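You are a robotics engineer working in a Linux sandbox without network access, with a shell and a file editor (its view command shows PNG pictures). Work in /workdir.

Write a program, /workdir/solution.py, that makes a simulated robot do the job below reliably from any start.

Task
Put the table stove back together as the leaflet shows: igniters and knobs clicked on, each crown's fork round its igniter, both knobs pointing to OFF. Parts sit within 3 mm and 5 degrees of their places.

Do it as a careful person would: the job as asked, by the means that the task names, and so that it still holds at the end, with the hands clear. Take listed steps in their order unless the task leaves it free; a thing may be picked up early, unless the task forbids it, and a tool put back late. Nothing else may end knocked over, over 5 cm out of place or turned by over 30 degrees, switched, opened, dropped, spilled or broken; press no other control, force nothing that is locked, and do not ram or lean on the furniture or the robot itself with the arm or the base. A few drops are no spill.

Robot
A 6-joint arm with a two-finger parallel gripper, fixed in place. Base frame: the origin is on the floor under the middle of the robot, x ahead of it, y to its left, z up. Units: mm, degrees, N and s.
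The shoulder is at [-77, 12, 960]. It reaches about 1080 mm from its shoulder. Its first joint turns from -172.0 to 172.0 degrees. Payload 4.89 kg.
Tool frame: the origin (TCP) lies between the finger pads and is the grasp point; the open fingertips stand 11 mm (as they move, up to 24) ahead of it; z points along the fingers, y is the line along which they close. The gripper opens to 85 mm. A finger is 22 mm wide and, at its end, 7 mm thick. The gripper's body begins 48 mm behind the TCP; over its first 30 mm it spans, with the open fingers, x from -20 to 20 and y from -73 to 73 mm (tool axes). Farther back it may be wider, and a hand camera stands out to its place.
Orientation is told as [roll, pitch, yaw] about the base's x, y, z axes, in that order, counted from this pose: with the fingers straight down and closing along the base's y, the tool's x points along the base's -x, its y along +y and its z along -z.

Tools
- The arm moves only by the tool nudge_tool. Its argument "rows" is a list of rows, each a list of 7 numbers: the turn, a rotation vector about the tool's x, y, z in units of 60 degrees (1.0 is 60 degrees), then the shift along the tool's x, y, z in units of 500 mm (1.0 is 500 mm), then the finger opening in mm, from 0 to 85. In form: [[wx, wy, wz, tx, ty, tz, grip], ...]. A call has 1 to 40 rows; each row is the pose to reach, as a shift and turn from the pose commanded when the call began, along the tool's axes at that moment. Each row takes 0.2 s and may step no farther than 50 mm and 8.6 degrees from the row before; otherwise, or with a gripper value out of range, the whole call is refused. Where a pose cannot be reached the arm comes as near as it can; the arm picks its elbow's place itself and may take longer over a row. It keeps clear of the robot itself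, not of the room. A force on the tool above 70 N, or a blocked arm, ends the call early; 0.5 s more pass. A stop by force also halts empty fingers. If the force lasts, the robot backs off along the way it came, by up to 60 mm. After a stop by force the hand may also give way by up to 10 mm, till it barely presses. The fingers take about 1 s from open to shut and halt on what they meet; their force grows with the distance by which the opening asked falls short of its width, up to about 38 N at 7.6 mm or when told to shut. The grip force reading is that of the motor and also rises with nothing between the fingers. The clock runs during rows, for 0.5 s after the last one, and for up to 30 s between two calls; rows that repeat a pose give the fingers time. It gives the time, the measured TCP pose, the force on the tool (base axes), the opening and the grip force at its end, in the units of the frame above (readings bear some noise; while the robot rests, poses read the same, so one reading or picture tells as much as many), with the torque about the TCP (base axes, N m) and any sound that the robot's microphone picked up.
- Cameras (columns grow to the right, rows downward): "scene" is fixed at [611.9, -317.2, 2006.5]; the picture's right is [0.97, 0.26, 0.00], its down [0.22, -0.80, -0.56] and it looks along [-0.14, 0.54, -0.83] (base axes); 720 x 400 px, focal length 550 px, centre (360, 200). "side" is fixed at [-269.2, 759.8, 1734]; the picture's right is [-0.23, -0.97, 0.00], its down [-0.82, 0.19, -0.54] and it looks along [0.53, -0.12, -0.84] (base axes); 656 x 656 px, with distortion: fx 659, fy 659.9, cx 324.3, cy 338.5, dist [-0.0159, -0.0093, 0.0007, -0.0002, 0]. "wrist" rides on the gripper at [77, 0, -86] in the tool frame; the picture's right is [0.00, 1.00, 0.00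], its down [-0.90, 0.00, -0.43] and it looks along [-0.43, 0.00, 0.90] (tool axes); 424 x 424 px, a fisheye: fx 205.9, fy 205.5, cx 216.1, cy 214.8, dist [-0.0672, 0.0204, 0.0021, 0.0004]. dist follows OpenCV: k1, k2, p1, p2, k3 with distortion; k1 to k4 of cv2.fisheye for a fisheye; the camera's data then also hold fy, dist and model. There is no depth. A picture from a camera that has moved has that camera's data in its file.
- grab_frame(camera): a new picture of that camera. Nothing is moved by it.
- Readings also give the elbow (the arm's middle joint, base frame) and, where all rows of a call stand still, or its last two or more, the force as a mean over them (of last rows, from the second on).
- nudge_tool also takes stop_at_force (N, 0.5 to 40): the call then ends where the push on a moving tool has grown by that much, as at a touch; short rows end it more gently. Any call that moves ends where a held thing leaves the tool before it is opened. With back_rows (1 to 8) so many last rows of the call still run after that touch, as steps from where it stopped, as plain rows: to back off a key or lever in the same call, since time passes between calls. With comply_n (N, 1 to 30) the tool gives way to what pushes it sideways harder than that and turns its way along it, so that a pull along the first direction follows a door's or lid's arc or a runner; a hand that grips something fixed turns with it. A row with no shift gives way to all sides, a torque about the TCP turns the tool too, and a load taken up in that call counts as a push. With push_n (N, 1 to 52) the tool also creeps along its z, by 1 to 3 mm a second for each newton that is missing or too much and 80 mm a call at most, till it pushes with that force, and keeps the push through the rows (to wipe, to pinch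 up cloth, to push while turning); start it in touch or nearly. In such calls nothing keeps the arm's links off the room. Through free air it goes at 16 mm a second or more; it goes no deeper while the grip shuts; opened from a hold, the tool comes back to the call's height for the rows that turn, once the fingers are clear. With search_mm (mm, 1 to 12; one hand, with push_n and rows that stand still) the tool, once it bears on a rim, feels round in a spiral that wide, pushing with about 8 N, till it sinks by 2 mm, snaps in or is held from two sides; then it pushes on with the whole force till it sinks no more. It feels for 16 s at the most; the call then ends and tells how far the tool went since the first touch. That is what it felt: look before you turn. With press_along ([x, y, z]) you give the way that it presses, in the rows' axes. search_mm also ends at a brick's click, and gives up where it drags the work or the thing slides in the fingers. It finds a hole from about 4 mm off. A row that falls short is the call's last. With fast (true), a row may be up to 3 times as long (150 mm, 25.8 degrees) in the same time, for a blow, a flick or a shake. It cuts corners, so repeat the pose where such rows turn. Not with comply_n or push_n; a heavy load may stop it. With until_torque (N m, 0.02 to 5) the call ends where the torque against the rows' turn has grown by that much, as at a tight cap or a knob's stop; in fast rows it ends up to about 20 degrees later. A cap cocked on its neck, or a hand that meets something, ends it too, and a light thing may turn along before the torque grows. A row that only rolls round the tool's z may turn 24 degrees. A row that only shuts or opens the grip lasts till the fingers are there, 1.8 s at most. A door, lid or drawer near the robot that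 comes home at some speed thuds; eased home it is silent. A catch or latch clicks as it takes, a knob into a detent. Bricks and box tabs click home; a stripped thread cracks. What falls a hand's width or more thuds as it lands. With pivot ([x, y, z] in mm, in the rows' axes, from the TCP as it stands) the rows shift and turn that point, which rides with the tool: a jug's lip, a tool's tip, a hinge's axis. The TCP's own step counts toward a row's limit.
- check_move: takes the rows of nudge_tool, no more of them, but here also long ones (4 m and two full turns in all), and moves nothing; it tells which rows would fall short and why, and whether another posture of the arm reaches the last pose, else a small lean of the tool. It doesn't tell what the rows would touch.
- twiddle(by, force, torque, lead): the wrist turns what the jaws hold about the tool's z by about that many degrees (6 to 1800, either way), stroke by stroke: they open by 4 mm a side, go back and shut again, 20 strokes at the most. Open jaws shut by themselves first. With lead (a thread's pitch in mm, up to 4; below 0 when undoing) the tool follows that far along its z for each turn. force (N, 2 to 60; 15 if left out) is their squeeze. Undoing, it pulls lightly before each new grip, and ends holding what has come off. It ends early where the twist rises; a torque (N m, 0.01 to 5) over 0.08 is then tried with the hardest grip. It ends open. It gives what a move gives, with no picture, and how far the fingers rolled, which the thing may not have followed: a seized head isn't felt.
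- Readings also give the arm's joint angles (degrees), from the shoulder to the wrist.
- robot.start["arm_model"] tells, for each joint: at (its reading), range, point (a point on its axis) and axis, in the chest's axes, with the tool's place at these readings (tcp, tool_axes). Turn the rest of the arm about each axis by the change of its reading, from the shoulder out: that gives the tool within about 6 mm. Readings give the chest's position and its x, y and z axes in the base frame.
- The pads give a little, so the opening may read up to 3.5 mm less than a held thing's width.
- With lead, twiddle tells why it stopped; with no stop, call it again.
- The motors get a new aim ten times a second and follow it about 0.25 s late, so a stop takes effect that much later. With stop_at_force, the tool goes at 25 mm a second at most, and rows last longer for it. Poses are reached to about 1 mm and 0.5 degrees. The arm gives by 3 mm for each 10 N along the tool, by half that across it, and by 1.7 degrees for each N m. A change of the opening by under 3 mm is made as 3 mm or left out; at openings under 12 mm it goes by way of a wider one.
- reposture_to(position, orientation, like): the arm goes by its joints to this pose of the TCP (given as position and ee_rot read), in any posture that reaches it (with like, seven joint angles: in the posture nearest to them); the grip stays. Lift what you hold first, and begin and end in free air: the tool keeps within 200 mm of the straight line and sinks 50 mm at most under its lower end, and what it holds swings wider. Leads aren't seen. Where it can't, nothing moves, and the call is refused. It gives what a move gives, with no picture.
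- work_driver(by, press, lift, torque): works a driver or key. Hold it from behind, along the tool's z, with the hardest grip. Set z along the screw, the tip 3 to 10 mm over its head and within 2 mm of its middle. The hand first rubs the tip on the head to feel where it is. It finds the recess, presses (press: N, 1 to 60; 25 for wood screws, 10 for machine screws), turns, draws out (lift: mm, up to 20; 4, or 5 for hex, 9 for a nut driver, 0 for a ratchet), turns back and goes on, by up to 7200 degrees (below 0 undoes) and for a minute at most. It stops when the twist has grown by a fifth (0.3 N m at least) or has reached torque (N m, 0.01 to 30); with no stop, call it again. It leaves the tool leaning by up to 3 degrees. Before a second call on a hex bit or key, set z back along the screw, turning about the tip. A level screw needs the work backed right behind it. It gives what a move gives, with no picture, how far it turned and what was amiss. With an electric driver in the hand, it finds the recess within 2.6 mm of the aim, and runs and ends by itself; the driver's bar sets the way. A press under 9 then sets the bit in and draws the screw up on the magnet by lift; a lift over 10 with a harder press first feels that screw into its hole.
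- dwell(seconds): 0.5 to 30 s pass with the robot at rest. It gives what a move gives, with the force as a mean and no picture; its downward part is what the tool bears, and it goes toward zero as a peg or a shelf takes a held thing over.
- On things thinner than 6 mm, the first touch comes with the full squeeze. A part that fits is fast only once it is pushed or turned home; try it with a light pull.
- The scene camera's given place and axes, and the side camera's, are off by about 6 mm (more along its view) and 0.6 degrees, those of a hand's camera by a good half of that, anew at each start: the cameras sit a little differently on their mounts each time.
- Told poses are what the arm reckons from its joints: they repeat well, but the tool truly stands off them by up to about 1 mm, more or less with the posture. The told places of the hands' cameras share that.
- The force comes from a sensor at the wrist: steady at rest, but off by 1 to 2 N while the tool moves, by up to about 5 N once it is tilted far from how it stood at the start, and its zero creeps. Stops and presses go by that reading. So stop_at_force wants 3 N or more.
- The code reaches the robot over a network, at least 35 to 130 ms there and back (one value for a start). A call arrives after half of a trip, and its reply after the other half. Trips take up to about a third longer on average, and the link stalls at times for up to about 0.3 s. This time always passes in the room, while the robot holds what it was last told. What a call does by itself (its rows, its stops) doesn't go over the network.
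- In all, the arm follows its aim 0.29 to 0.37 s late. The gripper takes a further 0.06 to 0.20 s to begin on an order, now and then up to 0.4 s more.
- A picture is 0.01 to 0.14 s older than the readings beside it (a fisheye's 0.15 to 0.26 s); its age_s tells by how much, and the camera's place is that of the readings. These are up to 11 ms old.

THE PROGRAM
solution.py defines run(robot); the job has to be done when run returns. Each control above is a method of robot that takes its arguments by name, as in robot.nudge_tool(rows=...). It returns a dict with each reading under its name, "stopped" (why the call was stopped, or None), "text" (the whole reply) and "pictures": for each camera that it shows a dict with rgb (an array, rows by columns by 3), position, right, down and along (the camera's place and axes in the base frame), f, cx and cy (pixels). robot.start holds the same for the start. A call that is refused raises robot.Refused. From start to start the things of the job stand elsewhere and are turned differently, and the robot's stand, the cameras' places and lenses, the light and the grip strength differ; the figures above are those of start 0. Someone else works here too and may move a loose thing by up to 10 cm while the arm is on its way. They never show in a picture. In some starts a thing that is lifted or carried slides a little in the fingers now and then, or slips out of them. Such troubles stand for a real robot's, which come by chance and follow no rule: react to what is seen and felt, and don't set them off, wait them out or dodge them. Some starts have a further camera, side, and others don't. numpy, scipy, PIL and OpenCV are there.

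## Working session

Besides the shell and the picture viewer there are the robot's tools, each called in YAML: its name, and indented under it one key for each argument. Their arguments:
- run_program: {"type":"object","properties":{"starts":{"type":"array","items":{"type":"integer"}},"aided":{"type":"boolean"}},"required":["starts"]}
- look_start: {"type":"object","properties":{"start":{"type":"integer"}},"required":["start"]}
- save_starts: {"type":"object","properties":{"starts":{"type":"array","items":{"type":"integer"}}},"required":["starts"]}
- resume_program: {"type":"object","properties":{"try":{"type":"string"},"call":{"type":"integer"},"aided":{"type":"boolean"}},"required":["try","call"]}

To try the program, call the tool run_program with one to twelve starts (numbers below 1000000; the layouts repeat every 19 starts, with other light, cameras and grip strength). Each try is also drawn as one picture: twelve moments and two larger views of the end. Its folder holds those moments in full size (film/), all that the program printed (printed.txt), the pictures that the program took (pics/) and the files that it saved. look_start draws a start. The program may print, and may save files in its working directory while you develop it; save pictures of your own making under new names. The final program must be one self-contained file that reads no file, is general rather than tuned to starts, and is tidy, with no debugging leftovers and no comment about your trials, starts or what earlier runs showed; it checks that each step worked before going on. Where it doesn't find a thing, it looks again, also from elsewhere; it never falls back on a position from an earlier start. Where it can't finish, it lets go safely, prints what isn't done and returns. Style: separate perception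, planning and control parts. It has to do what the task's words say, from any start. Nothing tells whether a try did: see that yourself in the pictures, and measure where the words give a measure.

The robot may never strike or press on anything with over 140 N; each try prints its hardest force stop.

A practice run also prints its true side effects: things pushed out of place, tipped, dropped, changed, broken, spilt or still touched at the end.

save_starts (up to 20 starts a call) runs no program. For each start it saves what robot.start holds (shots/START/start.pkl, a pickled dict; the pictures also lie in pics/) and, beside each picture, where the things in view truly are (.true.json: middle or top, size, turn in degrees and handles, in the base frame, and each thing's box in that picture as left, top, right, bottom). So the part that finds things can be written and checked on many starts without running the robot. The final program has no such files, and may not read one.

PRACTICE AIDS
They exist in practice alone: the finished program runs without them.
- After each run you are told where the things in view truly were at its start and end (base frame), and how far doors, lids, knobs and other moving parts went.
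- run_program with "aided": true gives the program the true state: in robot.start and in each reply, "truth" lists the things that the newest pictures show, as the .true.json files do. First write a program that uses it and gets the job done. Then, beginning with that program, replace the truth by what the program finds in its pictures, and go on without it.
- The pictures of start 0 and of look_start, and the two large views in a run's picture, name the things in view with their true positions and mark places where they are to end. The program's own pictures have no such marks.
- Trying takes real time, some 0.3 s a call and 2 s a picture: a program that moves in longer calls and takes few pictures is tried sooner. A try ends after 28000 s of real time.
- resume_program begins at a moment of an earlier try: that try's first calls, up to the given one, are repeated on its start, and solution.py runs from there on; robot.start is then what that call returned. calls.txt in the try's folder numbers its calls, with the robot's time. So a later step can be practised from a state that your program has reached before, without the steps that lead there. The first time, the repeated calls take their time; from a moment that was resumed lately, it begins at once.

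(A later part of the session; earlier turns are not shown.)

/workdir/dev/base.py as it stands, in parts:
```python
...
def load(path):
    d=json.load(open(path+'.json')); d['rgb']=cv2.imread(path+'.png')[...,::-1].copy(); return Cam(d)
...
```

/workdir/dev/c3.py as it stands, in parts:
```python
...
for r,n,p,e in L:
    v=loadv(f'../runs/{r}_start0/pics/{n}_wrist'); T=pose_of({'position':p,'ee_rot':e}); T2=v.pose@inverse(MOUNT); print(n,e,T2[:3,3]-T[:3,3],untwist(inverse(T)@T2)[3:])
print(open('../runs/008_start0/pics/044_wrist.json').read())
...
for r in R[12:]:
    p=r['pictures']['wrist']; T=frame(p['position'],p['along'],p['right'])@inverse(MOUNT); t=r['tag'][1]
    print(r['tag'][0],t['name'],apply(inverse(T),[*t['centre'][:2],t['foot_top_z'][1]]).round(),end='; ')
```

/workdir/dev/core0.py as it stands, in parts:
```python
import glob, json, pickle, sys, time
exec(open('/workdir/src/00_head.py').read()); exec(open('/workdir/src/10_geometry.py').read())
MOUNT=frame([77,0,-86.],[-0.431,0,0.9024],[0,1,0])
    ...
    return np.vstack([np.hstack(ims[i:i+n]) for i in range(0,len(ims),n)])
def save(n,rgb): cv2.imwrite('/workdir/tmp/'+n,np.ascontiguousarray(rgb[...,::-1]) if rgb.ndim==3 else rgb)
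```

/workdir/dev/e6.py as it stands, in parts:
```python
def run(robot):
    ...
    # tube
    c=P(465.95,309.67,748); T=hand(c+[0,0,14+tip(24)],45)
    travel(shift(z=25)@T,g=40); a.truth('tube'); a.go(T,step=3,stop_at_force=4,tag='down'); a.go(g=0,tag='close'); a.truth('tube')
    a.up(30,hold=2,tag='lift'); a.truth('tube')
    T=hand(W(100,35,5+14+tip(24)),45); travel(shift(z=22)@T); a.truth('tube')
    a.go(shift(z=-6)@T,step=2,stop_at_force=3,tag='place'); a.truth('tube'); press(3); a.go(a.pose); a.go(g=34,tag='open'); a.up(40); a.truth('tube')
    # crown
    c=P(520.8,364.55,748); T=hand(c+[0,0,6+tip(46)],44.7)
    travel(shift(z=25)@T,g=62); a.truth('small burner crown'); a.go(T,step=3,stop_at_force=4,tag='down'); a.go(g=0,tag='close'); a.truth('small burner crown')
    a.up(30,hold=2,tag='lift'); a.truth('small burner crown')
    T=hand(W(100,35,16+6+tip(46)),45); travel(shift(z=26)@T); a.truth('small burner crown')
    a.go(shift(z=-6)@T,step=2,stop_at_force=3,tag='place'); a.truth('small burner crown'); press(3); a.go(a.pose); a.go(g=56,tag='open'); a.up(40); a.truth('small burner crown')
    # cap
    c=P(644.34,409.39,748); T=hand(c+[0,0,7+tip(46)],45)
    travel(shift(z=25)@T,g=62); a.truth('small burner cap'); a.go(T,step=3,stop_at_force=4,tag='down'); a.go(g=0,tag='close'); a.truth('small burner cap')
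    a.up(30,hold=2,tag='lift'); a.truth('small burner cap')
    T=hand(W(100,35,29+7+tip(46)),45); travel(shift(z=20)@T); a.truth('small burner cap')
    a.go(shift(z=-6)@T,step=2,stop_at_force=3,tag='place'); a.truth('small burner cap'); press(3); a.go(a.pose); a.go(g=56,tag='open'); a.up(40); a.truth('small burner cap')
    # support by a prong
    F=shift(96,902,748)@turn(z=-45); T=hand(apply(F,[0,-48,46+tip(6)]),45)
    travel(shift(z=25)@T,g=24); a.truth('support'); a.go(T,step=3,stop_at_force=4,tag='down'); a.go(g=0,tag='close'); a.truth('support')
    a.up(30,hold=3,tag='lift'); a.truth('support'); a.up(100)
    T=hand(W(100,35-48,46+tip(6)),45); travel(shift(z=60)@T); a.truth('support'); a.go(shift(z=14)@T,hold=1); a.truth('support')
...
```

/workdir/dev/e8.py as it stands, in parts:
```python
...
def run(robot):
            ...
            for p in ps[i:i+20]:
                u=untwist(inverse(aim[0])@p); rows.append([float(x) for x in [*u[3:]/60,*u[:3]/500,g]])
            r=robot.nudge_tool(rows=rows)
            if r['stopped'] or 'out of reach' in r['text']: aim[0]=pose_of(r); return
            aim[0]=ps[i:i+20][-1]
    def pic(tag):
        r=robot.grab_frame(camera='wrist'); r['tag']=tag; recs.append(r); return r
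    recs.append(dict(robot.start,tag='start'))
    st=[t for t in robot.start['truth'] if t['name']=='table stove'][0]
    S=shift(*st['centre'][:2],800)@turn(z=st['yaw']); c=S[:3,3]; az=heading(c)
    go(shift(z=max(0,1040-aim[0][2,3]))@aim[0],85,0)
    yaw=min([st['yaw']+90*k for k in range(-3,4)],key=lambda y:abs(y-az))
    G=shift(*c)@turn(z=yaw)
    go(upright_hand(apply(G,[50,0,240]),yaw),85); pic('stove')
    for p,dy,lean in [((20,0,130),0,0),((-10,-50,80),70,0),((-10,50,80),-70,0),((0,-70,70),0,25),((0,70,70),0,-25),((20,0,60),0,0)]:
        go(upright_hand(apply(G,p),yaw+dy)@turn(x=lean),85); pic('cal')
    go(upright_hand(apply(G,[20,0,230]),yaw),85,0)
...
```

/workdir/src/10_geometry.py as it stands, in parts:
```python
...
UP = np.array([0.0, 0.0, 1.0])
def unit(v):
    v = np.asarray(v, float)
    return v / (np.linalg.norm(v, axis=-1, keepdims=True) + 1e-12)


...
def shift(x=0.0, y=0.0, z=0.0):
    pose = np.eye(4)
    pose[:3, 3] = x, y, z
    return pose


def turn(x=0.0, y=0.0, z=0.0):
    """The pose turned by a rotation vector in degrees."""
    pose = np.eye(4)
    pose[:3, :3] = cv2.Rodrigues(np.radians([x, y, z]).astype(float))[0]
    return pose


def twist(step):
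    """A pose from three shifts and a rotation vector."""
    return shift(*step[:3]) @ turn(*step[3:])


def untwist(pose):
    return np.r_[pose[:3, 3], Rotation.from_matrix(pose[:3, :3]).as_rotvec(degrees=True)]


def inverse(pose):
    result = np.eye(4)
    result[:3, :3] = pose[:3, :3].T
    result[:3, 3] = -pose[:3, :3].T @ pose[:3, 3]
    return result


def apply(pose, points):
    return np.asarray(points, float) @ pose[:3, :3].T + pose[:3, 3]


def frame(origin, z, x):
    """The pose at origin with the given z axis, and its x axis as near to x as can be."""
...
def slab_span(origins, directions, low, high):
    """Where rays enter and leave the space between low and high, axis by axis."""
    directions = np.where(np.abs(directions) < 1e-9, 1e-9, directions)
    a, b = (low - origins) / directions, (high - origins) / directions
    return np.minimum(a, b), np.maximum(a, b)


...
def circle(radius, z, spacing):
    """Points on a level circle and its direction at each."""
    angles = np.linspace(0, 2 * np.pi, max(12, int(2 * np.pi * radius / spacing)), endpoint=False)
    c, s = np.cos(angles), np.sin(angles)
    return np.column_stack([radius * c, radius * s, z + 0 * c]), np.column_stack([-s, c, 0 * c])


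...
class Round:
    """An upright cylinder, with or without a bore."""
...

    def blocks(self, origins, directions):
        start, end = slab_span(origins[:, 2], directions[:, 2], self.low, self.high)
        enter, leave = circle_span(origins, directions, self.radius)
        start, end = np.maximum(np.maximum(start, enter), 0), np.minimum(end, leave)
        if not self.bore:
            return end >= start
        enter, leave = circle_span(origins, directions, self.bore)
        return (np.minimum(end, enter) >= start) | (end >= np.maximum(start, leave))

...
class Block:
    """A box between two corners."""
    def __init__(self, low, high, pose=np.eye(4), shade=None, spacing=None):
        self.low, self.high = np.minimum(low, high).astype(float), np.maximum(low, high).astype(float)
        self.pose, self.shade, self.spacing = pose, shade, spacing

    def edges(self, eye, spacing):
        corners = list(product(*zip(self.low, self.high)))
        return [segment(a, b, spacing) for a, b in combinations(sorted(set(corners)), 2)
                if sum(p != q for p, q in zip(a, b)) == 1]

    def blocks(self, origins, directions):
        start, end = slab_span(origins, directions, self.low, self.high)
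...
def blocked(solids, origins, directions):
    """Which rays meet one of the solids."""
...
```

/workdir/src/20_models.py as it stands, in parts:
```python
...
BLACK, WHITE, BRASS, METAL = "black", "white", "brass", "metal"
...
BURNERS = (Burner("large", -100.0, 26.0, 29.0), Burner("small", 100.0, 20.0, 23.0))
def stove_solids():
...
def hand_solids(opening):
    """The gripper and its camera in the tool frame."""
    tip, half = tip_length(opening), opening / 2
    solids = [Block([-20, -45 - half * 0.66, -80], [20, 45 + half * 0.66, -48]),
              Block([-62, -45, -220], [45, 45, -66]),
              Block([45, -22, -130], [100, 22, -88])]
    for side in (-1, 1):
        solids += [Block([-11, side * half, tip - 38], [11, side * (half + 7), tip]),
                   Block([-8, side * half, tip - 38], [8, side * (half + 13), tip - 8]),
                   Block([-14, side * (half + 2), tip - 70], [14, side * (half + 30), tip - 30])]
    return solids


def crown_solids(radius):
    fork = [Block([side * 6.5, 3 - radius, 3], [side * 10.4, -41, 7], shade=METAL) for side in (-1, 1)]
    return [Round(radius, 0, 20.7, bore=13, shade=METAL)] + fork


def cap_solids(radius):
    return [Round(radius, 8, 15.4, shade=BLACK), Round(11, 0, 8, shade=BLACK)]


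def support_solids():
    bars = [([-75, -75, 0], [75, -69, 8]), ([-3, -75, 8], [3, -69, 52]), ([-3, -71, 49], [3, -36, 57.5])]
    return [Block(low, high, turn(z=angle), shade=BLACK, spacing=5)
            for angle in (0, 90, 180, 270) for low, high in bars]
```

```bash
cd /workdir; python3 - <<'E'
import re
s=open('src/10_geometry.py').read()
s=s.replace('''        self.pose, self.shade, self.spacing = pose, shade, spacing

    def edges(self, eye, spacing):
''','''        self.pose, self.shade, self.spacing = pose, shade, spacing

    def edges(self, eye, spacing):
        return self.lines(spacing)

    @lru_cache(maxsize=None)
    def lines(self, spacing):
''')
s=s.replace('''    def blocks(self, origins, directions):
        start, end = slab_span(origins, directions, self.low, self.high)''','''    def core(self):
        shares = np.linspace(0.15, 0.85, 5)[:, None]
        longest = np.arange(3) == np.argmax(self.high - self.low)
        return self.low + (self.high - self.low) * np.where(longest, shares, 0.5)

    def blocks(self, origins, directions):
        start, end = slab_span(origins, directions, self.low, self.high)''')
s=s.replace('''    def blocks(self, origins, directions):
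        start, end = slab_span(origins[:, 2]''','''    def core(self):
        radius = (self.radius + self.bore) / 2
        heights = [self.high] if self.bore else np.linspace(self.low, self.high, 5)[1:4]
        return np.vstack([circle(radius, z, radius)[0] for z in heights])

    def blocks(self, origins, directions):
        start, end = slab_span(origins[:, 2]''')
open('src/10_geometry.py','w').write(s)
E
cat >> src/20_models.py <<'E'


class Model:
    """A rigid thing as the cameras see it.

    symmetry: the turn about z after which it looks the same, 0 if it is round.
    face: the height of the edges by which it is first spotted from above.
    """

    def __init__(self, name, solids, shade, face, symmetry=0):
        self.name, self.solids, self.shade, self.face, self.symmetry = name, solids, shade, face, symmetry
        points = np.vstack([apply(solid.pose, line[0]) for solid in solids for line in solid.edges(UP, 6)])
        self.hull = points
        self.height = points[:, 2].max()
        self.radius = np.hypot(points[:, 0], points[:, 1]).max()


STOVE = Model("stove", stove_solids(), None, 0, symmetry=360)
IGNITER = Model("igniter", [Round(5.5, 0, 25, shade=WHITE)], WHITE, 25)
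RING = Model("drip ring", [Round(65.3, 12, 12, bore=0), Round(44, 8, 8), Round(61, 0, 3, bore=44, shade=METAL)], METAL, 10)
TUBE = Model("mixer tube", [Round(12, 0, 26, bore=7, shade=BRASS)], BRASS, 26)
CROWNS = [Model(f"{b.name} crown", crown_solids(b.crown_radius), METAL, 20.7, symmetry=360) for b in BURNERS]
CAPS = [Model(f"{b.name} cap", cap_solids(b.crown_radius), BLACK, 12) for b in BURNERS]
SUPPORT = Model("pan support", support_solids(), BLACK, 4, symmetry=90)
KNOB = Model("knob", [Round(19, 0, 12, shade=BLACK), Block([-5.8, -17.3, 12], [5.8, 17.3, 27], shade=BLACK),
                      Block([-1.7, 2.8, 27], [1.7, 17, 27.3], shade=WHITE)], BLACK, 8, symmetry=360)
E
cat > src/30_vision.py <<'E'

# ======================================================================================
# Perception: pictures, and fitting models to their edges
# ======================================================================================

NOMINAL_MOUNT = frame([77, 0, -86], [-0.431, 0, 0.902], [0, 1, 0])

Edges = namedtuple("Edges", "points tangents sides shades")
Fit = namedtuple("Fit", "pose support")


def sample(image, pixels):
    pixels = np.atleast_3d(pixels).astype(np.float32) if pixels.ndim > 2 else pixels[None].astype(np.float32)
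    return cv2.remap(image, pixels[..., 0], pixels[..., 1], cv2.INTER_LINEAR)


def yellowness(colours):
    return (colours[..., 0] + colours[..., 1] - 2 * colours[..., 2]) / (colours.sum(-1) + 20)


class View:
    """A picture with its lens and its place; tool and opening are given for the hand's camera."""

    def __init__(self, picture, tool=None, opening=None, mount=NOMINAL_MOUNT):
        self.focal = np.array([picture["f"], picture.get("fy", picture["f"])])
        self.centre = np.array([picture["cx"], picture["cy"]])
        self.fisheye = picture.get("model") == "fisheye"
        self.dist = np.asarray(picture.get("dist", np.zeros(5)), float)
        self.tool = tool
        self.pose = frame(picture["position"], picture["along"], picture["right"]) if tool is None else tool @ mount
        self.image = cv2.GaussianBlur(np.asarray(picture["rgb"], np.float32), (0, 0), 0.7)
        self.slopes = [cv2.Sobel(self.image, cv2.CV_32F, 1 - axis, axis, scale=1 / 8) for axis in (0, 1)]
        self.clear = self.clear_area(opening)
        steepness = np.sqrt((self.slopes[0] ** 2 + self.slopes[1] ** 2).mean(2))
        self.grain = max(float(np.median(steepness[self.clear > 0])), 0.4)

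    @property
    def eye(self):
        return self.pose[:3, 3]

    def pixels(self, points, pose=None):
        local = apply(inverse(self.pose if pose is None else pose), points)
        radial = np.hypot(local[..., 0], local[..., 1]) + 1e-9
        angle, k = np.arctan2(radial, local[..., 2]), self.dist
        if self.fisheye:
            radius = angle * np.polyval([*k[3::-1], 1], angle ** 2)
        else:
            radius = np.tan(np.minimum(angle, 1.1))
            radius = radius * np.polyval([k[4], k[1], k[0], 1], np.minimum(radius, 1) ** 2)
        return local[..., :2] * (radius / radial)[..., None] * self.focal + self.centre

    def clear_area(self, opening):
        """One where the picture shows the room, nought at its border and on the gripper."""
        rows, columns = np.indices(self.image.shape[:2])
        clear = np.zeros(rows.shape, np.float32)
        clear[4:-4, 4:-4] = 1
        if self.fisheye:
            clear[np.hypot(columns - self.centre[0], rows - self.centre[1]) > self.focal[0]] = 0
        if self.tool is not None:
            for solid in hand_solids(round(opening))[2:]:
                points = np.vstack([line[0] for line in solid.lines(3)])
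                outline = cv2.convexHull(np.round(self.pixels(apply(self.tool, points))).astype(np.int32))
                cv2.fillConvexPoly(clear, outline, 0)
        return cv2.erode(clear, np.ones((5, 5)))

    def shows(self, points):
        return sample(self.clear, self.pixels(points))[0] > 0.99


def edges_from(eye, solids, spacing):
    """The edge points of the solids that can be seen from the eye.

    sides tells on which side of an outline the thing lies (1 or -1); it is 0 on inner edges.
    """
    points, tangents, shades = [], [], []
    for solid in solids:
        for line in solid.edges(apply(inverse(solid.pose), eye), solid.spacing or spacing):
            points.append(apply(solid.pose, line[0]))
            tangents.append(line[1] @ solid.pose[:3, :3].T)
            shades += [solid.shade] * len(line[0])
    points, tangents, shades = np.vstack(points), np.vstack(tangents), np.array(shades)
    sight = unit(eye - points)
    across = np.cross(tangents, sight)
    step = 0.4 * unit(across)
    hidden = [blocked(solids, points + side * step + 1.5 * sight, sight) for side in (1, -1)]
    solid = [blocked(solids, points + side * step - 200 * sight, sight) for side in (1, -1)]
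    sides = solid[0].astype(int) - solid[1]
    seen = ~(hidden[0] & hidden[1]) & (np.linalg.norm(across, axis=1) > 0.25)
    return Edges(points[seen], tangents[seen], sides[seen], shades[seen])


def visible_edges(model, pose, view, covers=()):
    """The model's edges worth seeking in a view; covers are (model, pose) of things in the way."""
    eye = apply(inverse(pose), view.eye)
    edges = edges_from(eye, model.solids, max(1.5, np.linalg.norm(eye) / 100))
    world = apply(pose, edges.points)
    keep = view.shows(world)
    if model.shade == BLACK:
        keep &= (edges.sides != 0) | (edges.shades == WHITE)
    sight = unit(view.eye - world)
    for cover, cover_pose in covers:
        back = inverse(cover_pose)
        for side in (-2, 2):
            beside = world + side * unit(np.cross(edges.tangents @ pose[:3, :3].T, sight)) + 3 * sight
            keep &= ~blocked(cover.solids, apply(back, beside), sight @ back[:3, :3].T)
    return Edges(*(field[keep] for field in edges))


def seek_edges(edges, pose, view, reach):
    """For each edge point the best step in the picture within reach (px): place, normal, weight."""
    pixels = view.pixels(apply(pose, edges.points))
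    along = unit(view.pixels(apply(pose, edges.points + 0.1 * edges.tangents)) - pixels)
    normals = along[:, ::-1] * [-1, 1]
    offsets = np.arange(-reach - 0.5, reach + 0.51, 0.5)
    places = pixels[:, None] + offsets[None, :, None] * normals[:, None]
    gx, gy = (sample(slope, places) for slope in view.slopes)
    across = gx * normals[:, None, :1] + gy * normals[:, None, 1:]
    energy, total = (across ** 2).mean(2), (gx ** 2 + gy ** 2).mean(2)
    strength = np.sqrt(energy) / view.grain
    quality = strength * (energy / (total + 1e-9)) ** 2
    dark_side = np.where(edges.shades == BLACK, edges.sides, 0)[:, None]
    quality = quality * (dark_side * across.sum(2) <= 0)
    inner = strength[:, 1:-1]
    merit = ((inner >= strength[:, :-2]) & (inner > strength[:, 2:]) * 1.0 * True) * quality[:, 1:-1] \
        if False else ((inner >= strength[:, :-2]) & (inner > strength[:, 2:])) * quality[:, 1:-1]
    merit = merit / (merit + 6) * np.exp(-0.5 * (offsets[1:-1] / reach) ** 2)
    rows, best = np.arange(len(pixels)), merit.argmax(1) + 1
    before, peak, after = (strength[rows, best + step] for step in (-1, 0, 1))
    offset = offsets[best] + 0.25 * np.clip((before - after) / (before - 2 * peak + after - 1e-9), -1, 1)
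    weight = (merit.max(1) > 0) * quality[rows, best] ** 2 / (quality[rows, best] ** 2 + 9)
    return pixels + offset[:, None] * normals, normals, weight


def fit(model, guess, views, spread, reaches=(5, 3, 2, 1.5), covers=(), mount_spread=None):
    """Moves the model from the guess till its edges lie on those of the views.

    spread: how far the guess may be off along and about the model's axes (mm, degrees).
    With mount_spread the place of the camera on the hand is fitted too, and the views are moved.
    The support tells for each view what share of the edges is found (nan if none is in view).
    """
    spreads = np.r_[spread, mount_spread if mount_spread is not None else []]
    places = [view.pose for view in views]
    state = np.zeros(len(spreads))

    def poses(values):
        return guess @ twist(values[:6]), twist(values[6:]) if len(values) > 6 else np.eye(4)

    def misses(values):
        pose, moved = poses(values)
        return np.concatenate([((views[i].pixels(apply(pose, seen[i].points), places[i] @ moved) - at) * normal).sum(1)
                               for i, (at, normal, _) in found.items()])

    for index, reach in enumerate(reaches):
        pose, moved = poses(state)
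        if index % 2 == 0:
            seen = [visible_edges(model, pose, view, covers) for view in views]
        found = {i: seek_edges(edges, pose, views[i], reach) for i, edges in enumerate(seen) if len(edges.points) > 7}
        if not found:
            return Fit(pose, np.full(len(views), np.nan))
        miss = misses(state)
        slopes = np.column_stack([misses(state + 0.01 * axis) - miss for axis in np.eye(len(state))]) / 0.01
        trust = np.concatenate([weight for _, _, weight in found.values()])
        step = np.zeros(len(state))
        for softness in np.array([1.2, 0.8, 0.6, 0.5, 0.5]) * reach:
            weights = trust / (1 + ((miss + slopes @ step) / softness) ** 2) ** 2
            normal = slopes.T @ (slopes * weights[:, None]) + np.diag(spreads ** -2.0)
            step = -np.linalg.solve(normal, slopes.T @ (weights * miss) + state / spreads ** 2)
        state = state + step
        for view, place in zip(views, places):
            view.pose = place @ poses(state)[1]
    agreement = trust / (1 + (misses(state) / 0.9) ** 4)
    support = np.full(len(views), np.nan)
    counts = np.cumsum([len(seen[i].points) for i in found])
    support[list(found)] = [share.mean() for share in np.split(agreement, counts[:-1])]
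    return Fit(poses(state)[0], support)
E
python3 - <<'E'
s=open('/workdir/src/30_vision.py').read()
a=s.index("    merit = ((inner >= strength[:, :-2]) & (inner > strength[:, 2:]) * 1.0"); b=s.index("    merit = merit / (merit + 6)")
s=s[:a]+"    merit = ((inner >= strength[:, :-2]) & (inner > strength[:, 2:])) * quality[:, 1:-1]\n"+s[b:]
s=s.replace("    pixels = np.atleast_3d(pixels).astype(np.float32) if pixels.ndim > 2 else pixels[None].astype(np.float32)\n","    pixels = (pixels if pixels.ndim > 2 else pixels[None]).astype(np.float32)\n")
open('/workdir/src/30_vision.py','w').write(s)
s=open('/workdir/src/20_models.py').read()
s=s.replace('''    solids = [Block([-20, -45 - half * 0.66, -80], [20, 45 + half * 0.66, -48]),
              Block([-62, -45, -220], [45, 45, -66]),
              Block([45, -22, -130], [100, 22, -88])]''','''    solids = [Block([-62, -45, -220], [45, 45, -66]),
              Block([45, -22, -130], [100, 22, -76]),
              Block([-20, -45 - half * 0.66, -80], [20, 45 + half * 0.66, -48])]''')
open('/workdir/src/20_models.py','w').write(s)
E
cat > dev/lib.py <<'E'
import glob, json, pickle, sys, time, os, re
for f in sorted(glob.glob('/workdir/src/*.py')): exec(compile(open(f).read(),f,'exec'))
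np.set_printoptions(precision=2,suppress=True,linewidth=220)
def grid(ims,n):
    ims=list(ims)
    while len(ims)%n: ims.append(ims[0]*0)
    return np.vstack([np.hstack(ims[i:i+n]) for i in range(0,len(ims),n)])
def save(n,rgb): cv2.imwrite('/workdir/tmp/'+n,np.ascontiguousarray(rgb[...,::-1]) if rgb.ndim==3 else rgb)
def norm(f,g=.75): return (np.clip(f/np.percentile(f,99.5),0,1)**g*255).astype(np.uint8).copy()
def recs(s): return pickle.load(open(glob.glob(f'/workdir/runs/*_start{s}/recs.pkl')[0],'rb'))
def rview(r,mount=NOMINAL_MOUNT):
    p=r['pictures']['wrist']; T=frame(p['position'],p['along'],p['right'])@inverse(NOMINAL_MOUNT)
    w=85
    if isinstance(r['tag'],tuple): t=r['tag'][1]; w=min(85,int(min(t['size'][:2])+16)) if t['size'][0]<100 else 36
    return View(p,T,w,mount)
def overlay(view,model,pose,size=300,w=None,covers=(),text=''):
    e=visible_edges(model,pose,view,covers); uv=view.pixels(apply(pose,e.points)); al=view.pixels(apply(pose,model.hull))
    c=(al.min(0)+al.max(0))/2; w=w or max(np.ptp(al,axis=0))+20; k=size/w
    M=np.array([[k,0,size/2-k*c[0]],[0,k,size/2-k*c[1]]]); im=norm(cv2.warpAffine(view.image,M,(size,size),flags=cv2.INTER_CUBIC)+1e-3)
    for p in uv: cv2.circle(im,tuple(np.round((M[:,:2]@p+M[:,2])*16).astype(int)),13,(255,0,0),-1,cv2.LINE_AA,4)
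    cv2.putText(im,text,(3,14),0,.45,(255,255,0),1,cv2.LINE_AA)
    return im
def truth_stove(R):
    st=[t for t in R[0]['truth'] if t['name']=='table stove'][0]; return shift(*st['centre'][:2],800)@turn(z=st['yaw'])
E
cd dev; cat > t1.py <<'E'
exec(open('lib.py').read())
out={}
for s in range(19,38):
    R=recs(s); S=truth_stove(R); V=[rview(r) for r in R[1:8]]; t0=time.time()
    f=fit(STOVE,S,V[:1],[20,20,10,1,1,5],(8,5,3,2))
    f=fit(STOVE,f.pose,V,[10,10,10,.3,.3,3],(10,8,6,4,3,2,1.5,1.5),mount_spread=[4,4,6,.6,.6,.6])
    m=inverse(V[0].tool)@V[0].pose; out[s]=(m,f.pose)
    print(s,untwist(inverse(S)@f.pose),untwist(inverse(NOMINAL_MOUNT)@m),f.support,round(V[0].grain,2),round(time.time()-t0,1))
pickle.dump(out,open('cal.pkl','wb'))
ims=[]
for r in [R[7],R[14],R[17],R[20],R[23],R[26]]:
    v=rview(r,m); im=norm(v.image); im[...,0]=np.where(v.clear>0,im[...,0],im[...,0]//2+70); ims.append(im)
save('a.png',grid(ims+[overlay(V[i],STOVE,f.pose,424,424) for i in (0,2,4)],3))
E
python3 t1.py
```

```text
19 [ 0.54 -0.25  0.23  0.09 -0.02  0.08] [-2.8   0.02 -1.68  0.28 -0.2   0.39] [0.72 0.77 0.81 0.69 0.74 0.74 0.77] 1.99 0.5
20 [0.15 0.4  1.12 0.06 0.1  0.03] [-1.78 -0.16  1.48  0.03 -0.29  0.05] [0.71 0.75 0.8  0.7  0.75 0.72 0.74] 1.67 0.5
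21 [-0.13  0.19  0.44 -0.01 -0.06  0.06] [ 0.32  2.01  2.66 -0.03  0.22 -0.15] [0.76 0.79 0.83 0.74 0.77 0.77 0.8 ] 1.51 0.5
22 [ 0.66  0.39  0.17  0.03  0.02 -0.09] [ 2.19 -4.19  1.05  0.02 -0.13  0.05] [0.74 0.79 0.81 0.71 0.79 0.76 0.77] 1.75 0.5
23 [-0.46  0.16  0.35  0.09 -0.01 -0.05] [-1.78 -2.44  2.18 -0.05  0.27 -0.18] [0.69 0.75 0.78 0.67 0.72 0.71 0.73] 2.14 0.5
24 [-0.59  0.07  0.19  0.02  0.03  0.02] [-1.4  -0.84  0.72 -0.06 -0.38 -0.69] [0.68 0.75 0.8  0.68 0.75 0.73 0.72] 1.69 0.5
25 [ 0.26 -1.11  0.47 -0.1   0.09  0.  ] [ 0.92 -0.34  2.1  -0.26  0.53 -0.03] [0.7  0.73 0.79 0.63 0.74 0.69 0.72] 2.1 0.5
26 [ 0.94  1.53  0.36  0.02  0.2  -0.11] [-2.21 -3.29  4.9  -0.36 -0.16 -0.26] [0.73 0.79 0.82 0.7  0.78 0.76 0.79] 1.89 0.5
27 [ 0.22 -0.04  0.06  0.11  0.01  0.02] [ 2.23  1.59 -6.49  0.07 -0.22 -0.02] [0.71 0.78 0.81 0.68 0.75 0.72 0.75] 1.76 0.5
28 [ 0.51  0.41  0.1  -0.1   0.03 -0.  ] [ 0.18 -1.87  6.88 -0.36  0.04  0.09] [0.71 0.74 0.8  0.68 0.73 0.69 0.75] 1.83 0.5
29 [ 0.29 -0.05  0.54  0.05 -0.01 -0.12] [-0.57 -1.96 -3.02  0.11  0.46 -0.16] [0.73 0.75 0.83 0.75 0.69 0.76 0.77] 1.83 0.5
30 [-0.61 -0.66  0.29 -0.02 -0.01 -0.07] [ 2.73  3.17 -0.26 -0.42 -0.32  0.2 ] [0.69 0.77 0.79 0.68 0.75 0.69 0.73] 1.97 0.5
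31 [-1.16  0.05  0.09 -0.07 -0.   -0.02] [-4.02 -1.84 -7.55 -0.19  0.12  0.02] [0.71 0.78 0.81 0.7  0.76 0.74 0.76] 1.73 0.5
32 [-1.16  0.46  1.27  0.02  0.11  0.03] [-1.65 -1.41 -6.33  0.13  0.06 -0.18] [0.7  0.74 0.77 0.65 0.73 0.71 0.73] 1.93 0.5
33 [-0.11 -0.38 -0.12 -0.01  0.02 -0.02] [-0.2   2.08 -6.35 -0.43  0.25  0.17] [0.69 0.74 0.79 0.65 0.72 0.69 0.74] 2.09 0.5
34 [ 0.49  0.3   0.64  0.13  0.03 -0.01] [ 2.74 -0.85 -3.65 -0.13  0.02  0.05] [0.77 0.78 0.8  0.7  0.77 0.75 0.78] 1.95 0.5
35 [1.21 0.01 0.64 0.01 0.07 0.01] [ 0.25 -0.55  3.01 -0.11  0.06  0.23] [0.7  0.77 0.8  0.73 0.76 0.72 0.75] 1.81 0.5
36 [ 1.    0.26 -0.61 -0.08  0.01 -0.03] [-1.35  2.33  3.83 -0.1  -0.08 -0.01] [0.69 0.75 0.81 0.66 0.75 0.72 0.75] 1.68 0.5
37 [ 1.01 -0.62  0.25  0.03  0.04 -0.03] [ 2.55  2.08 -3.29 -0.31  0.02  0.16] [0.75 0.79 0.82 0.74 0.79 0.75 0.78] 1.93 0.5
```

View /workdir/tmp/a.png

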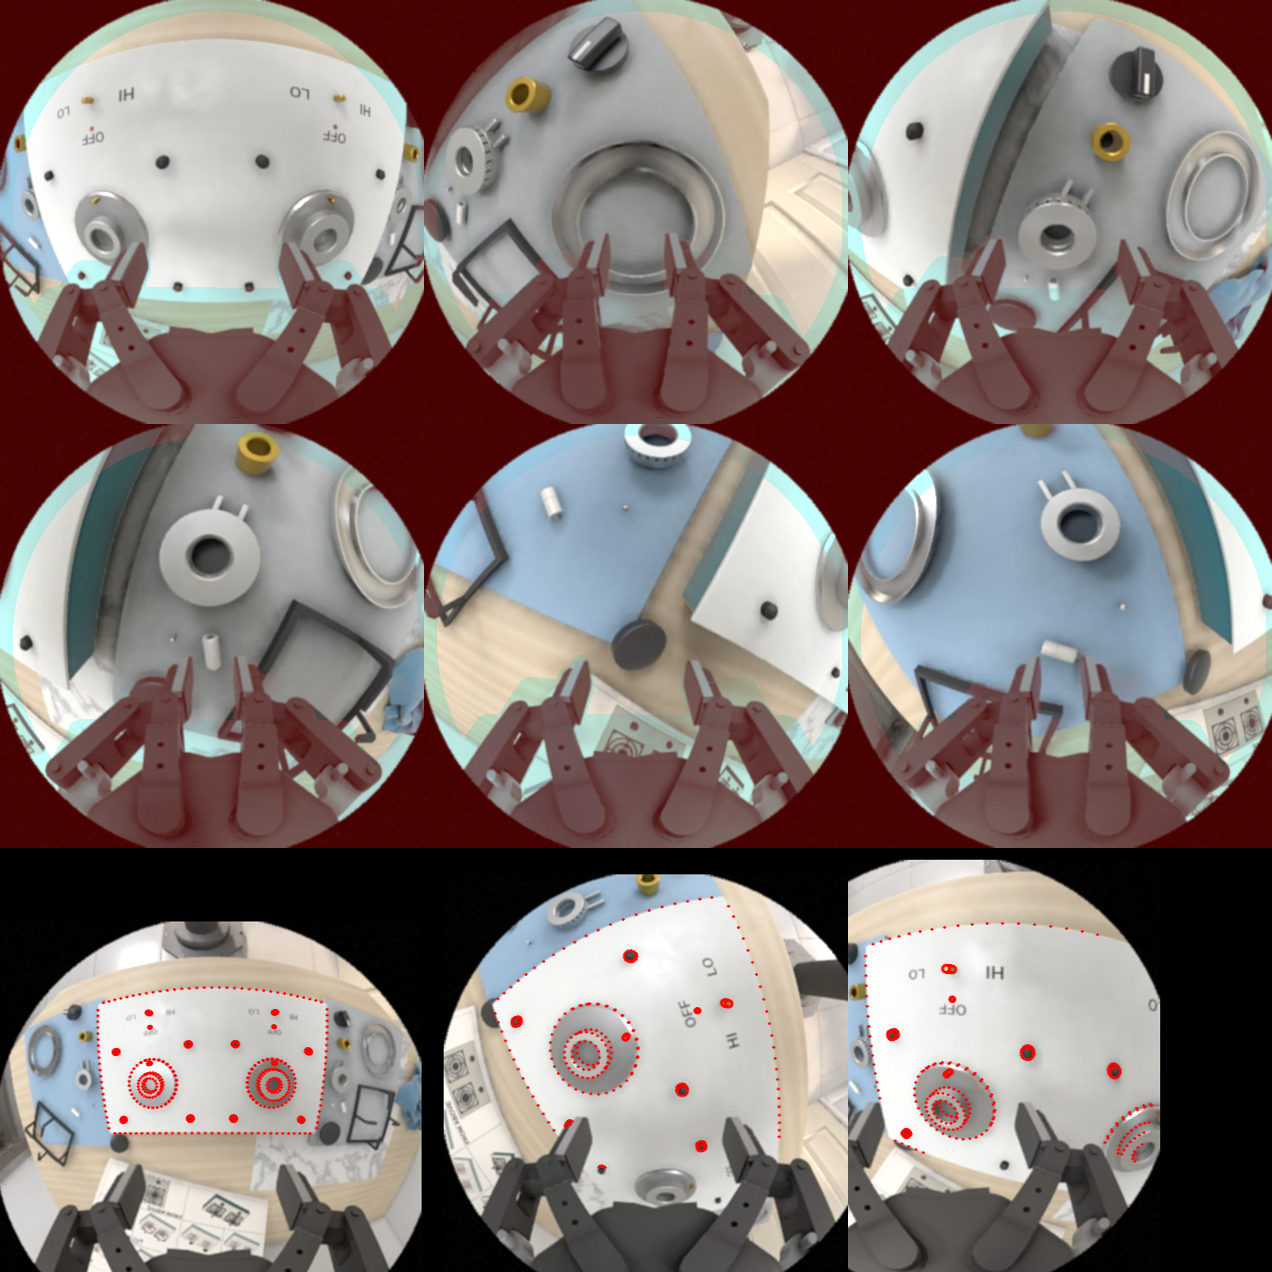

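```bash
cd /workdir; python3 - <<'E'
s=open('/workdir/src/20_models.py').read()
s=s[:s.index("\nclass Model:")]
s+='''
# A way to lie on a level surface: the pose above it, the height of the edges by which the thing
# is first spotted from above, and the turns at which those edges are tried.
Rest = namedtuple("Rest", "pose face turns")


def standing(face, turns=(0,)):
    return Rest(np.eye(4), face, turns)


def lying(radius, length):
    return Rest(shift(-length / 2, 0, radius) @ turn(y=90), radius, range(0, 180, 15))


class Model:
    """A rigid thing; symmetry is the turn about z after which it is the same, 0 if it is round."""

    def __init__(self, name, solids, shade, rests, symmetry=0):
        self.name, self.solids, self.shade, self.rests, self.symmetry = name, solids, shade, rests, symmetry
        self.hull = np.vstack([apply(solid.pose, line[0]) for solid in solids for line in solid.edges(UP, 6)])
        self.height = self.hull[:, 2].max()
        self.radius = np.hypot(self.hull[:, 0], self.hull[:, 1]).max()

    def middle(self, pose):
        return apply(pose, [0, 0, self.height / 2])


STOVE = Model("stove", stove_solids(), None, [standing(3, range(0, 360, 3))], symmetry=360)
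IGNITER = Model("igniter", [Round(5.5, 0, 25, shade=WHITE)], WHITE, [standing(25), lying(5.5, 25)])
RING = Model("drip ring", [Round(65.3, 12, 12), Round(44, 8, 8), Round(58, 0, 0, bore=46, shade=METAL, spacing=np.inf)],
             METAL, [standing(10)])
TUBE = Model("mixer tube", [Round(12, 0, 26, bore=7, shade=BRASS)], BRASS, [standing(26), lying(12, 26)])
CROWNS = [Model(f"{burner.name} crown", crown_solids(burner.crown_radius), METAL, [standing(20.7)], symmetry=360)
          for burner in BURNERS]
CAPS = [Model(f"{burner.name} cap", cap_solids(burner.crown_radius), BLACK, [standing(12)]) for burner in BURNERS]
SUPPORT = Model("pan support", support_solids(), BLACK, [standing(4, range(0, 90, 3))], symmetry=90)
KNOB = Model("knob", [Round(19, 0, 12, shade=BLACK), Block([-5.8, -17.3, 12], [5.8, 17.3, 27], shade=BLACK),
                      Block([-1.7, 2.8, 27], [1.7, 17, 27.3], shade=WHITE)], BLACK, [standing(8)], symmetry=360)
'''
open('/workdir/src/20_models.py','w').write(s)
E
cat > src/35_search.py <<'E'

# ======================================================================================
# Perception: finding things
# ======================================================================================

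Sighting = namedtuple("Sighting", "model pose score")


@lru_cache(maxsize=None)
def outline_from_above(model, index):
    """Points and inward normals of the edges by which a resting thing is spotted."""
    rest = model.rests[index]
    edges = edges_from(apply(inverse(rest.pose), 3000 * UP), model.solids, 1.5)
    points, tangents = apply(rest.pose, edges.points), edges.tangents @ rest.pose[:3, :3].T
    keep = (np.abs(points[:, 2] - rest.face) < 7) & (np.abs(tangents[:, 2]) < 0.9)
    if model.shade in (BLACK, BRASS):
        keep &= edges.sides != 0
    normals = unit(np.cross(tangents, UP)) * np.where(edges.sides < 0, -1, 1)[:, None]
    return points[keep], normals[keep]


class Overhead:
    """A view laid out flat at one height, to spot outlines in."""

    def __init__(self, view, centre, radius, level, cell):
        self.eye, self.level, self.cell = view.eye, level, cell
        self.corner = np.asarray(centre[:2]) - radius
        x, y = np.meshgrid(*(corner + np.arange(0, 2 * radius, cell) for corner in self.corner))
        pixels = view.pixels(np.dstack([x, y, level + 0 * x]))
        image, clear = sample(view.image, pixels), sample(view.clear, pixels) > 0.99
        clear = cv2.erode(clear.astype(np.float32), np.ones((3, 3)))
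        colours, yellow = self.slope(np.log(image + 15)), self.slope(yellowness(image))
        grey = colours.mean(2)
        fields = {BLACK: -grey / np.hypot(abs(grey), 0.06), BRASS: yellow / np.hypot(abs(yellow), 0.04),
                  None: (colours ** 2).mean(2) / ((abs(colours) ** 2).mean(2) + 0.02 ** 2)}
        self.fields = {shade: cv2.GaussianBlur(self.planes(field * clear), (0, 0), 0.6) for shade, field in fields.items()}

    @staticmethod
    def slope(image):
        return cv2.Sobel(image, cv2.CV_32F, 1, 0, scale=1 / 8) + 1j * cv2.Sobel(image, cv2.CV_32F, 0, 1, scale=1 / 8)

    @staticmethod
    def planes(field):
        return np.dstack([field.real, field.imag]).astype(np.float32)

    def matches(self, model, index, count):
        """The poses at which a rest of the model suits the edges best."""
        rest, signed = model.rests[index], model.shade in (BLACK, BRASS)
        field = self.fields[model.shade if signed else None]
        points, normals = outline_from_above(model, index)
        scale = 1 / (1 - rest.face / (self.eye[2] - self.level))
        half = int(np.hypot(*points[:, :2].T).max() * scale / self.cell) + 2
        field = cv2.copyMakeBorder(field, half, half, half, half, cv2.BORDER_CONSTANT)
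        scores = []
        for angle in rest.turns:
            spin = np.exp(1j * np.radians(angle))
            places = (points[:, 0] + 1j * points[:, 1]) * spin * scale / self.cell + half * (1 + 1j)
            template = np.zeros((2 * half + 1,) * 2, complex)
            np.add.at(template, (np.round(places.imag).astype(int), np.round(places.real).astype(int)),
                      ((normals[:, 0] + 1j * normals[:, 1]) * spin) ** (1 if signed else 2) / len(points))
            scores.append(cv2.matchTemplate(field, self.planes(template), cv2.TM_CCORR))
        best, turns = np.max(scores, 0), np.argmax(scores, 0)
        found = []
        for _ in range(count):
            _, score, _, (column, row) = cv2.minMaxLoc(best)
            if score < 0.2:
                break
            cv2.circle(best, (column, row), max(4, half // 2), 0, -1)
            place = self.eye[:2] + (self.corner + self.cell * np.array([column, row]) - self.eye[:2]) / scale
            found.append((score, shift(*place, self.level) @ turn(z=rest.turns[turns[row, column]]) @ rest.pose))
        return found


def shade_contrast(model, pose, view):
    """The colours on a thing and round it."""
    core = np.vstack([apply(solid.pose, solid.core()) for solid in model.solids if solid.shade == model.shade])
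    core = apply(pose, core)
    edges = visible_edges(model, pose, view)
    world = apply(pose, edges.points)
    sight = unit(view.eye - world)
    outward = -edges.sides[:, None] * unit(np.cross(edges.tangents @ pose[:3, :3].T, sight))
    around = (world + outward * np.linalg.norm(view.eye - pose[:3, 3]) / 70)[edges.sides != 0]
    core = core[view.shows(core)]
    if not len(core) or not len(around):
        return None
    return sample(view.image, view.pixels(core))[0], sample(view.image, view.pixels(around))[0]
E
cd dev; cat > t2.py <<'E'
exec(open('lib.py').read())
cal=pickle.load(open('cal.pkl','rb'))
NAMES={'igniter':IGNITER,'drip ring':RING,'mixer tube':TUBE,'large burner crown':CROWNS[0],'small burner crown':CROWNS[1],'large burner cap':CAPS[0],'small burner cap':CAPS[1],'pan support':SUPPORT,'stove knob':KNOB}
def things(R):
    out=[]
    for r in R[:12]:
        for t in r['truth']:
            if t['name'] in NAMES and not any(u['name']==t['name'] and np.linalg.norm(np.subtract(u['centre'],t['centre']))<20 for u in out): out.append(t)
    return out
if __name__=='__main__':
  stats={}
  for s in range(19,38):
    R=recs(s); m,S=cal[s]; V=[rview(r,m) for r in [R[1]]+R[8:12]]; T=things(R); t0=time.time()
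    O=[Overhead(v,v.eye,340,744,2.) for v in V]
    for name,M in NAMES.items():
        c=sorted([(sc,i,M.middle(p)) for o in O for i in range(len(M.rests)) for sc,p in o.matches(M,i,4)],key=lambda x:-x[0])
        u=[]
        for x in c:
            if not any(np.linalg.norm(x[2][:2]-y[2][:2])<10 and x[1]==y[1] for y in u): u.append(x)
        for t in T:
            if t['name']!=name: continue
            ri=int(t['tilt']>45); uu=[x for x in u if x[1]==ri]
            k=[i for i,x in enumerate(uu) if np.linalg.norm(x[2][:2]-t['centre'][:2])<12]
            stats.setdefault((name,ri),[]).append((k[0],round(uu[k[0]][0],2)) if k else (99,s))
  print(time.time()-t0)
  for k,v in stats.items(): print(k,len(v),'worst ranks',sorted(v)[::-1][:7],'low',sorted(x[1] for x in v)[:5])
E
python3 t2.py
```

```text
2.941725492477417
('igniter', 1) 34 worst ranks [(99, 33), (99, 32), (99, 31), (99, 23), (99, 23), (99, 21), (16, 0.52)] low [0.52, 0.54, 0.56, 0.56, 0.57]
('drip ring', 0) 38 worst ranks [(1, 0.84), (1, 0.81), (1, 0.81), (1, 0.81), (1, 0.8), (1, 0.79), (1, 0.79)] low [0.71, 0.71, 0.72, 0.73, 0.73]
('mixer tube', 0) 38 worst ranks [(1, 0.56), (1, 0.53), (1, 0.51), (1, 0.5), (1, 0.5), (1, 0.49), (1, 0.48)] low [0.4, 0.43, 0.43, 0.44, 0.44]
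('large burner crown', 0) 19 worst ranks [(0, 0.97), (0, 0.96), (0, 0.96), (0, 0.96), (0, 0.96), (0, 0.96), (0, 0.95)] low [0.88, 0.91, 0.92, 0.94, 0.94]
('small burner crown', 0) 19 worst ranks [(0, 0.95), (0, 0.95), (0, 0.94), (0, 0.94), (0, 0.94), (0, 0.94), (0, 0.93)] low [0.91, 0.92, 0.92, 0.92, 0.92]
('large burner cap', 0) 19 worst ranks [(0, 0.95), (0, 0.95), (0, 0.95), (0, 0.94), (0, 0.94), (0, 0.94), (0, 0.94)] low [0.76, 0.78, 0.9, 0.91, 0.92]
('small burner cap', 0) 19 worst ranks [(0, 0.95), (0, 0.94), (0, 0.93), (0, 0.93), (0, 0.93), (0, 0.93), (0, 0.93)] low [0.9, 0.91, 0.91, 0.91, 0.91]
('pan support', 0) 38 worst ranks [(1, 0.8), (1, 0.8), (1, 0.79), (1, 0.79), (1, 0.78), (1, 0.78), (1, 0.77)] low [0.6, 0.6, 0.71, 0.72, 0.72]
('stove knob', 0) 38 worst ranks [(1, 0.91), (1, 0.9), (1, 0.9), (1, 0.89), (1, 0.89), (1, 0.89), (1, 0.88)] low [0.77, 0.77, 0.8, 0.83, 0.84]
('igniter', 0) 4 worst ranks [(17, 0.71), (13, 0.62), (11, 0.84), (11, 0.82)] low [0.62, 0.71, 0.82, 0.84]
```

```bash
cd /workdir/dev; cat > t3.py <<'E'
__name__='x'; exec(open('t2.py').read())
ims=[]
for s in range(19,38):
    R=recs(s); m,S=cal[s]; V=[rview(r,m) for r in [R[1]]+R[8:12]]; T=things(R)
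    for t in T:
        if t['name']!='igniter': continue
        c=np.array(t['centre']); v=min(V,key=lambda v:np.linalg.norm(v.eye-c)+1000*(not v.shows(c[None])[0]))
        x,y=np.meshgrid(c[0]+np.arange(-50,50,.55),c[1]+np.arange(-50,50,.55)); im=sample(v.image,v.pixels(np.dstack([x,y,c[2]+0*x]))).astype(np.uint8).copy()
        cv2.putText(im,f"{s} t{t['tilt']} d{np.linalg.norm(v.eye[:2]-c[:2]):.0f}",(3,14),0,.45,(255,0,0),1); ims.append(im)
save('a.png',grid(ims,10))
E
python3 t3.py
```

```text
(no output)
```

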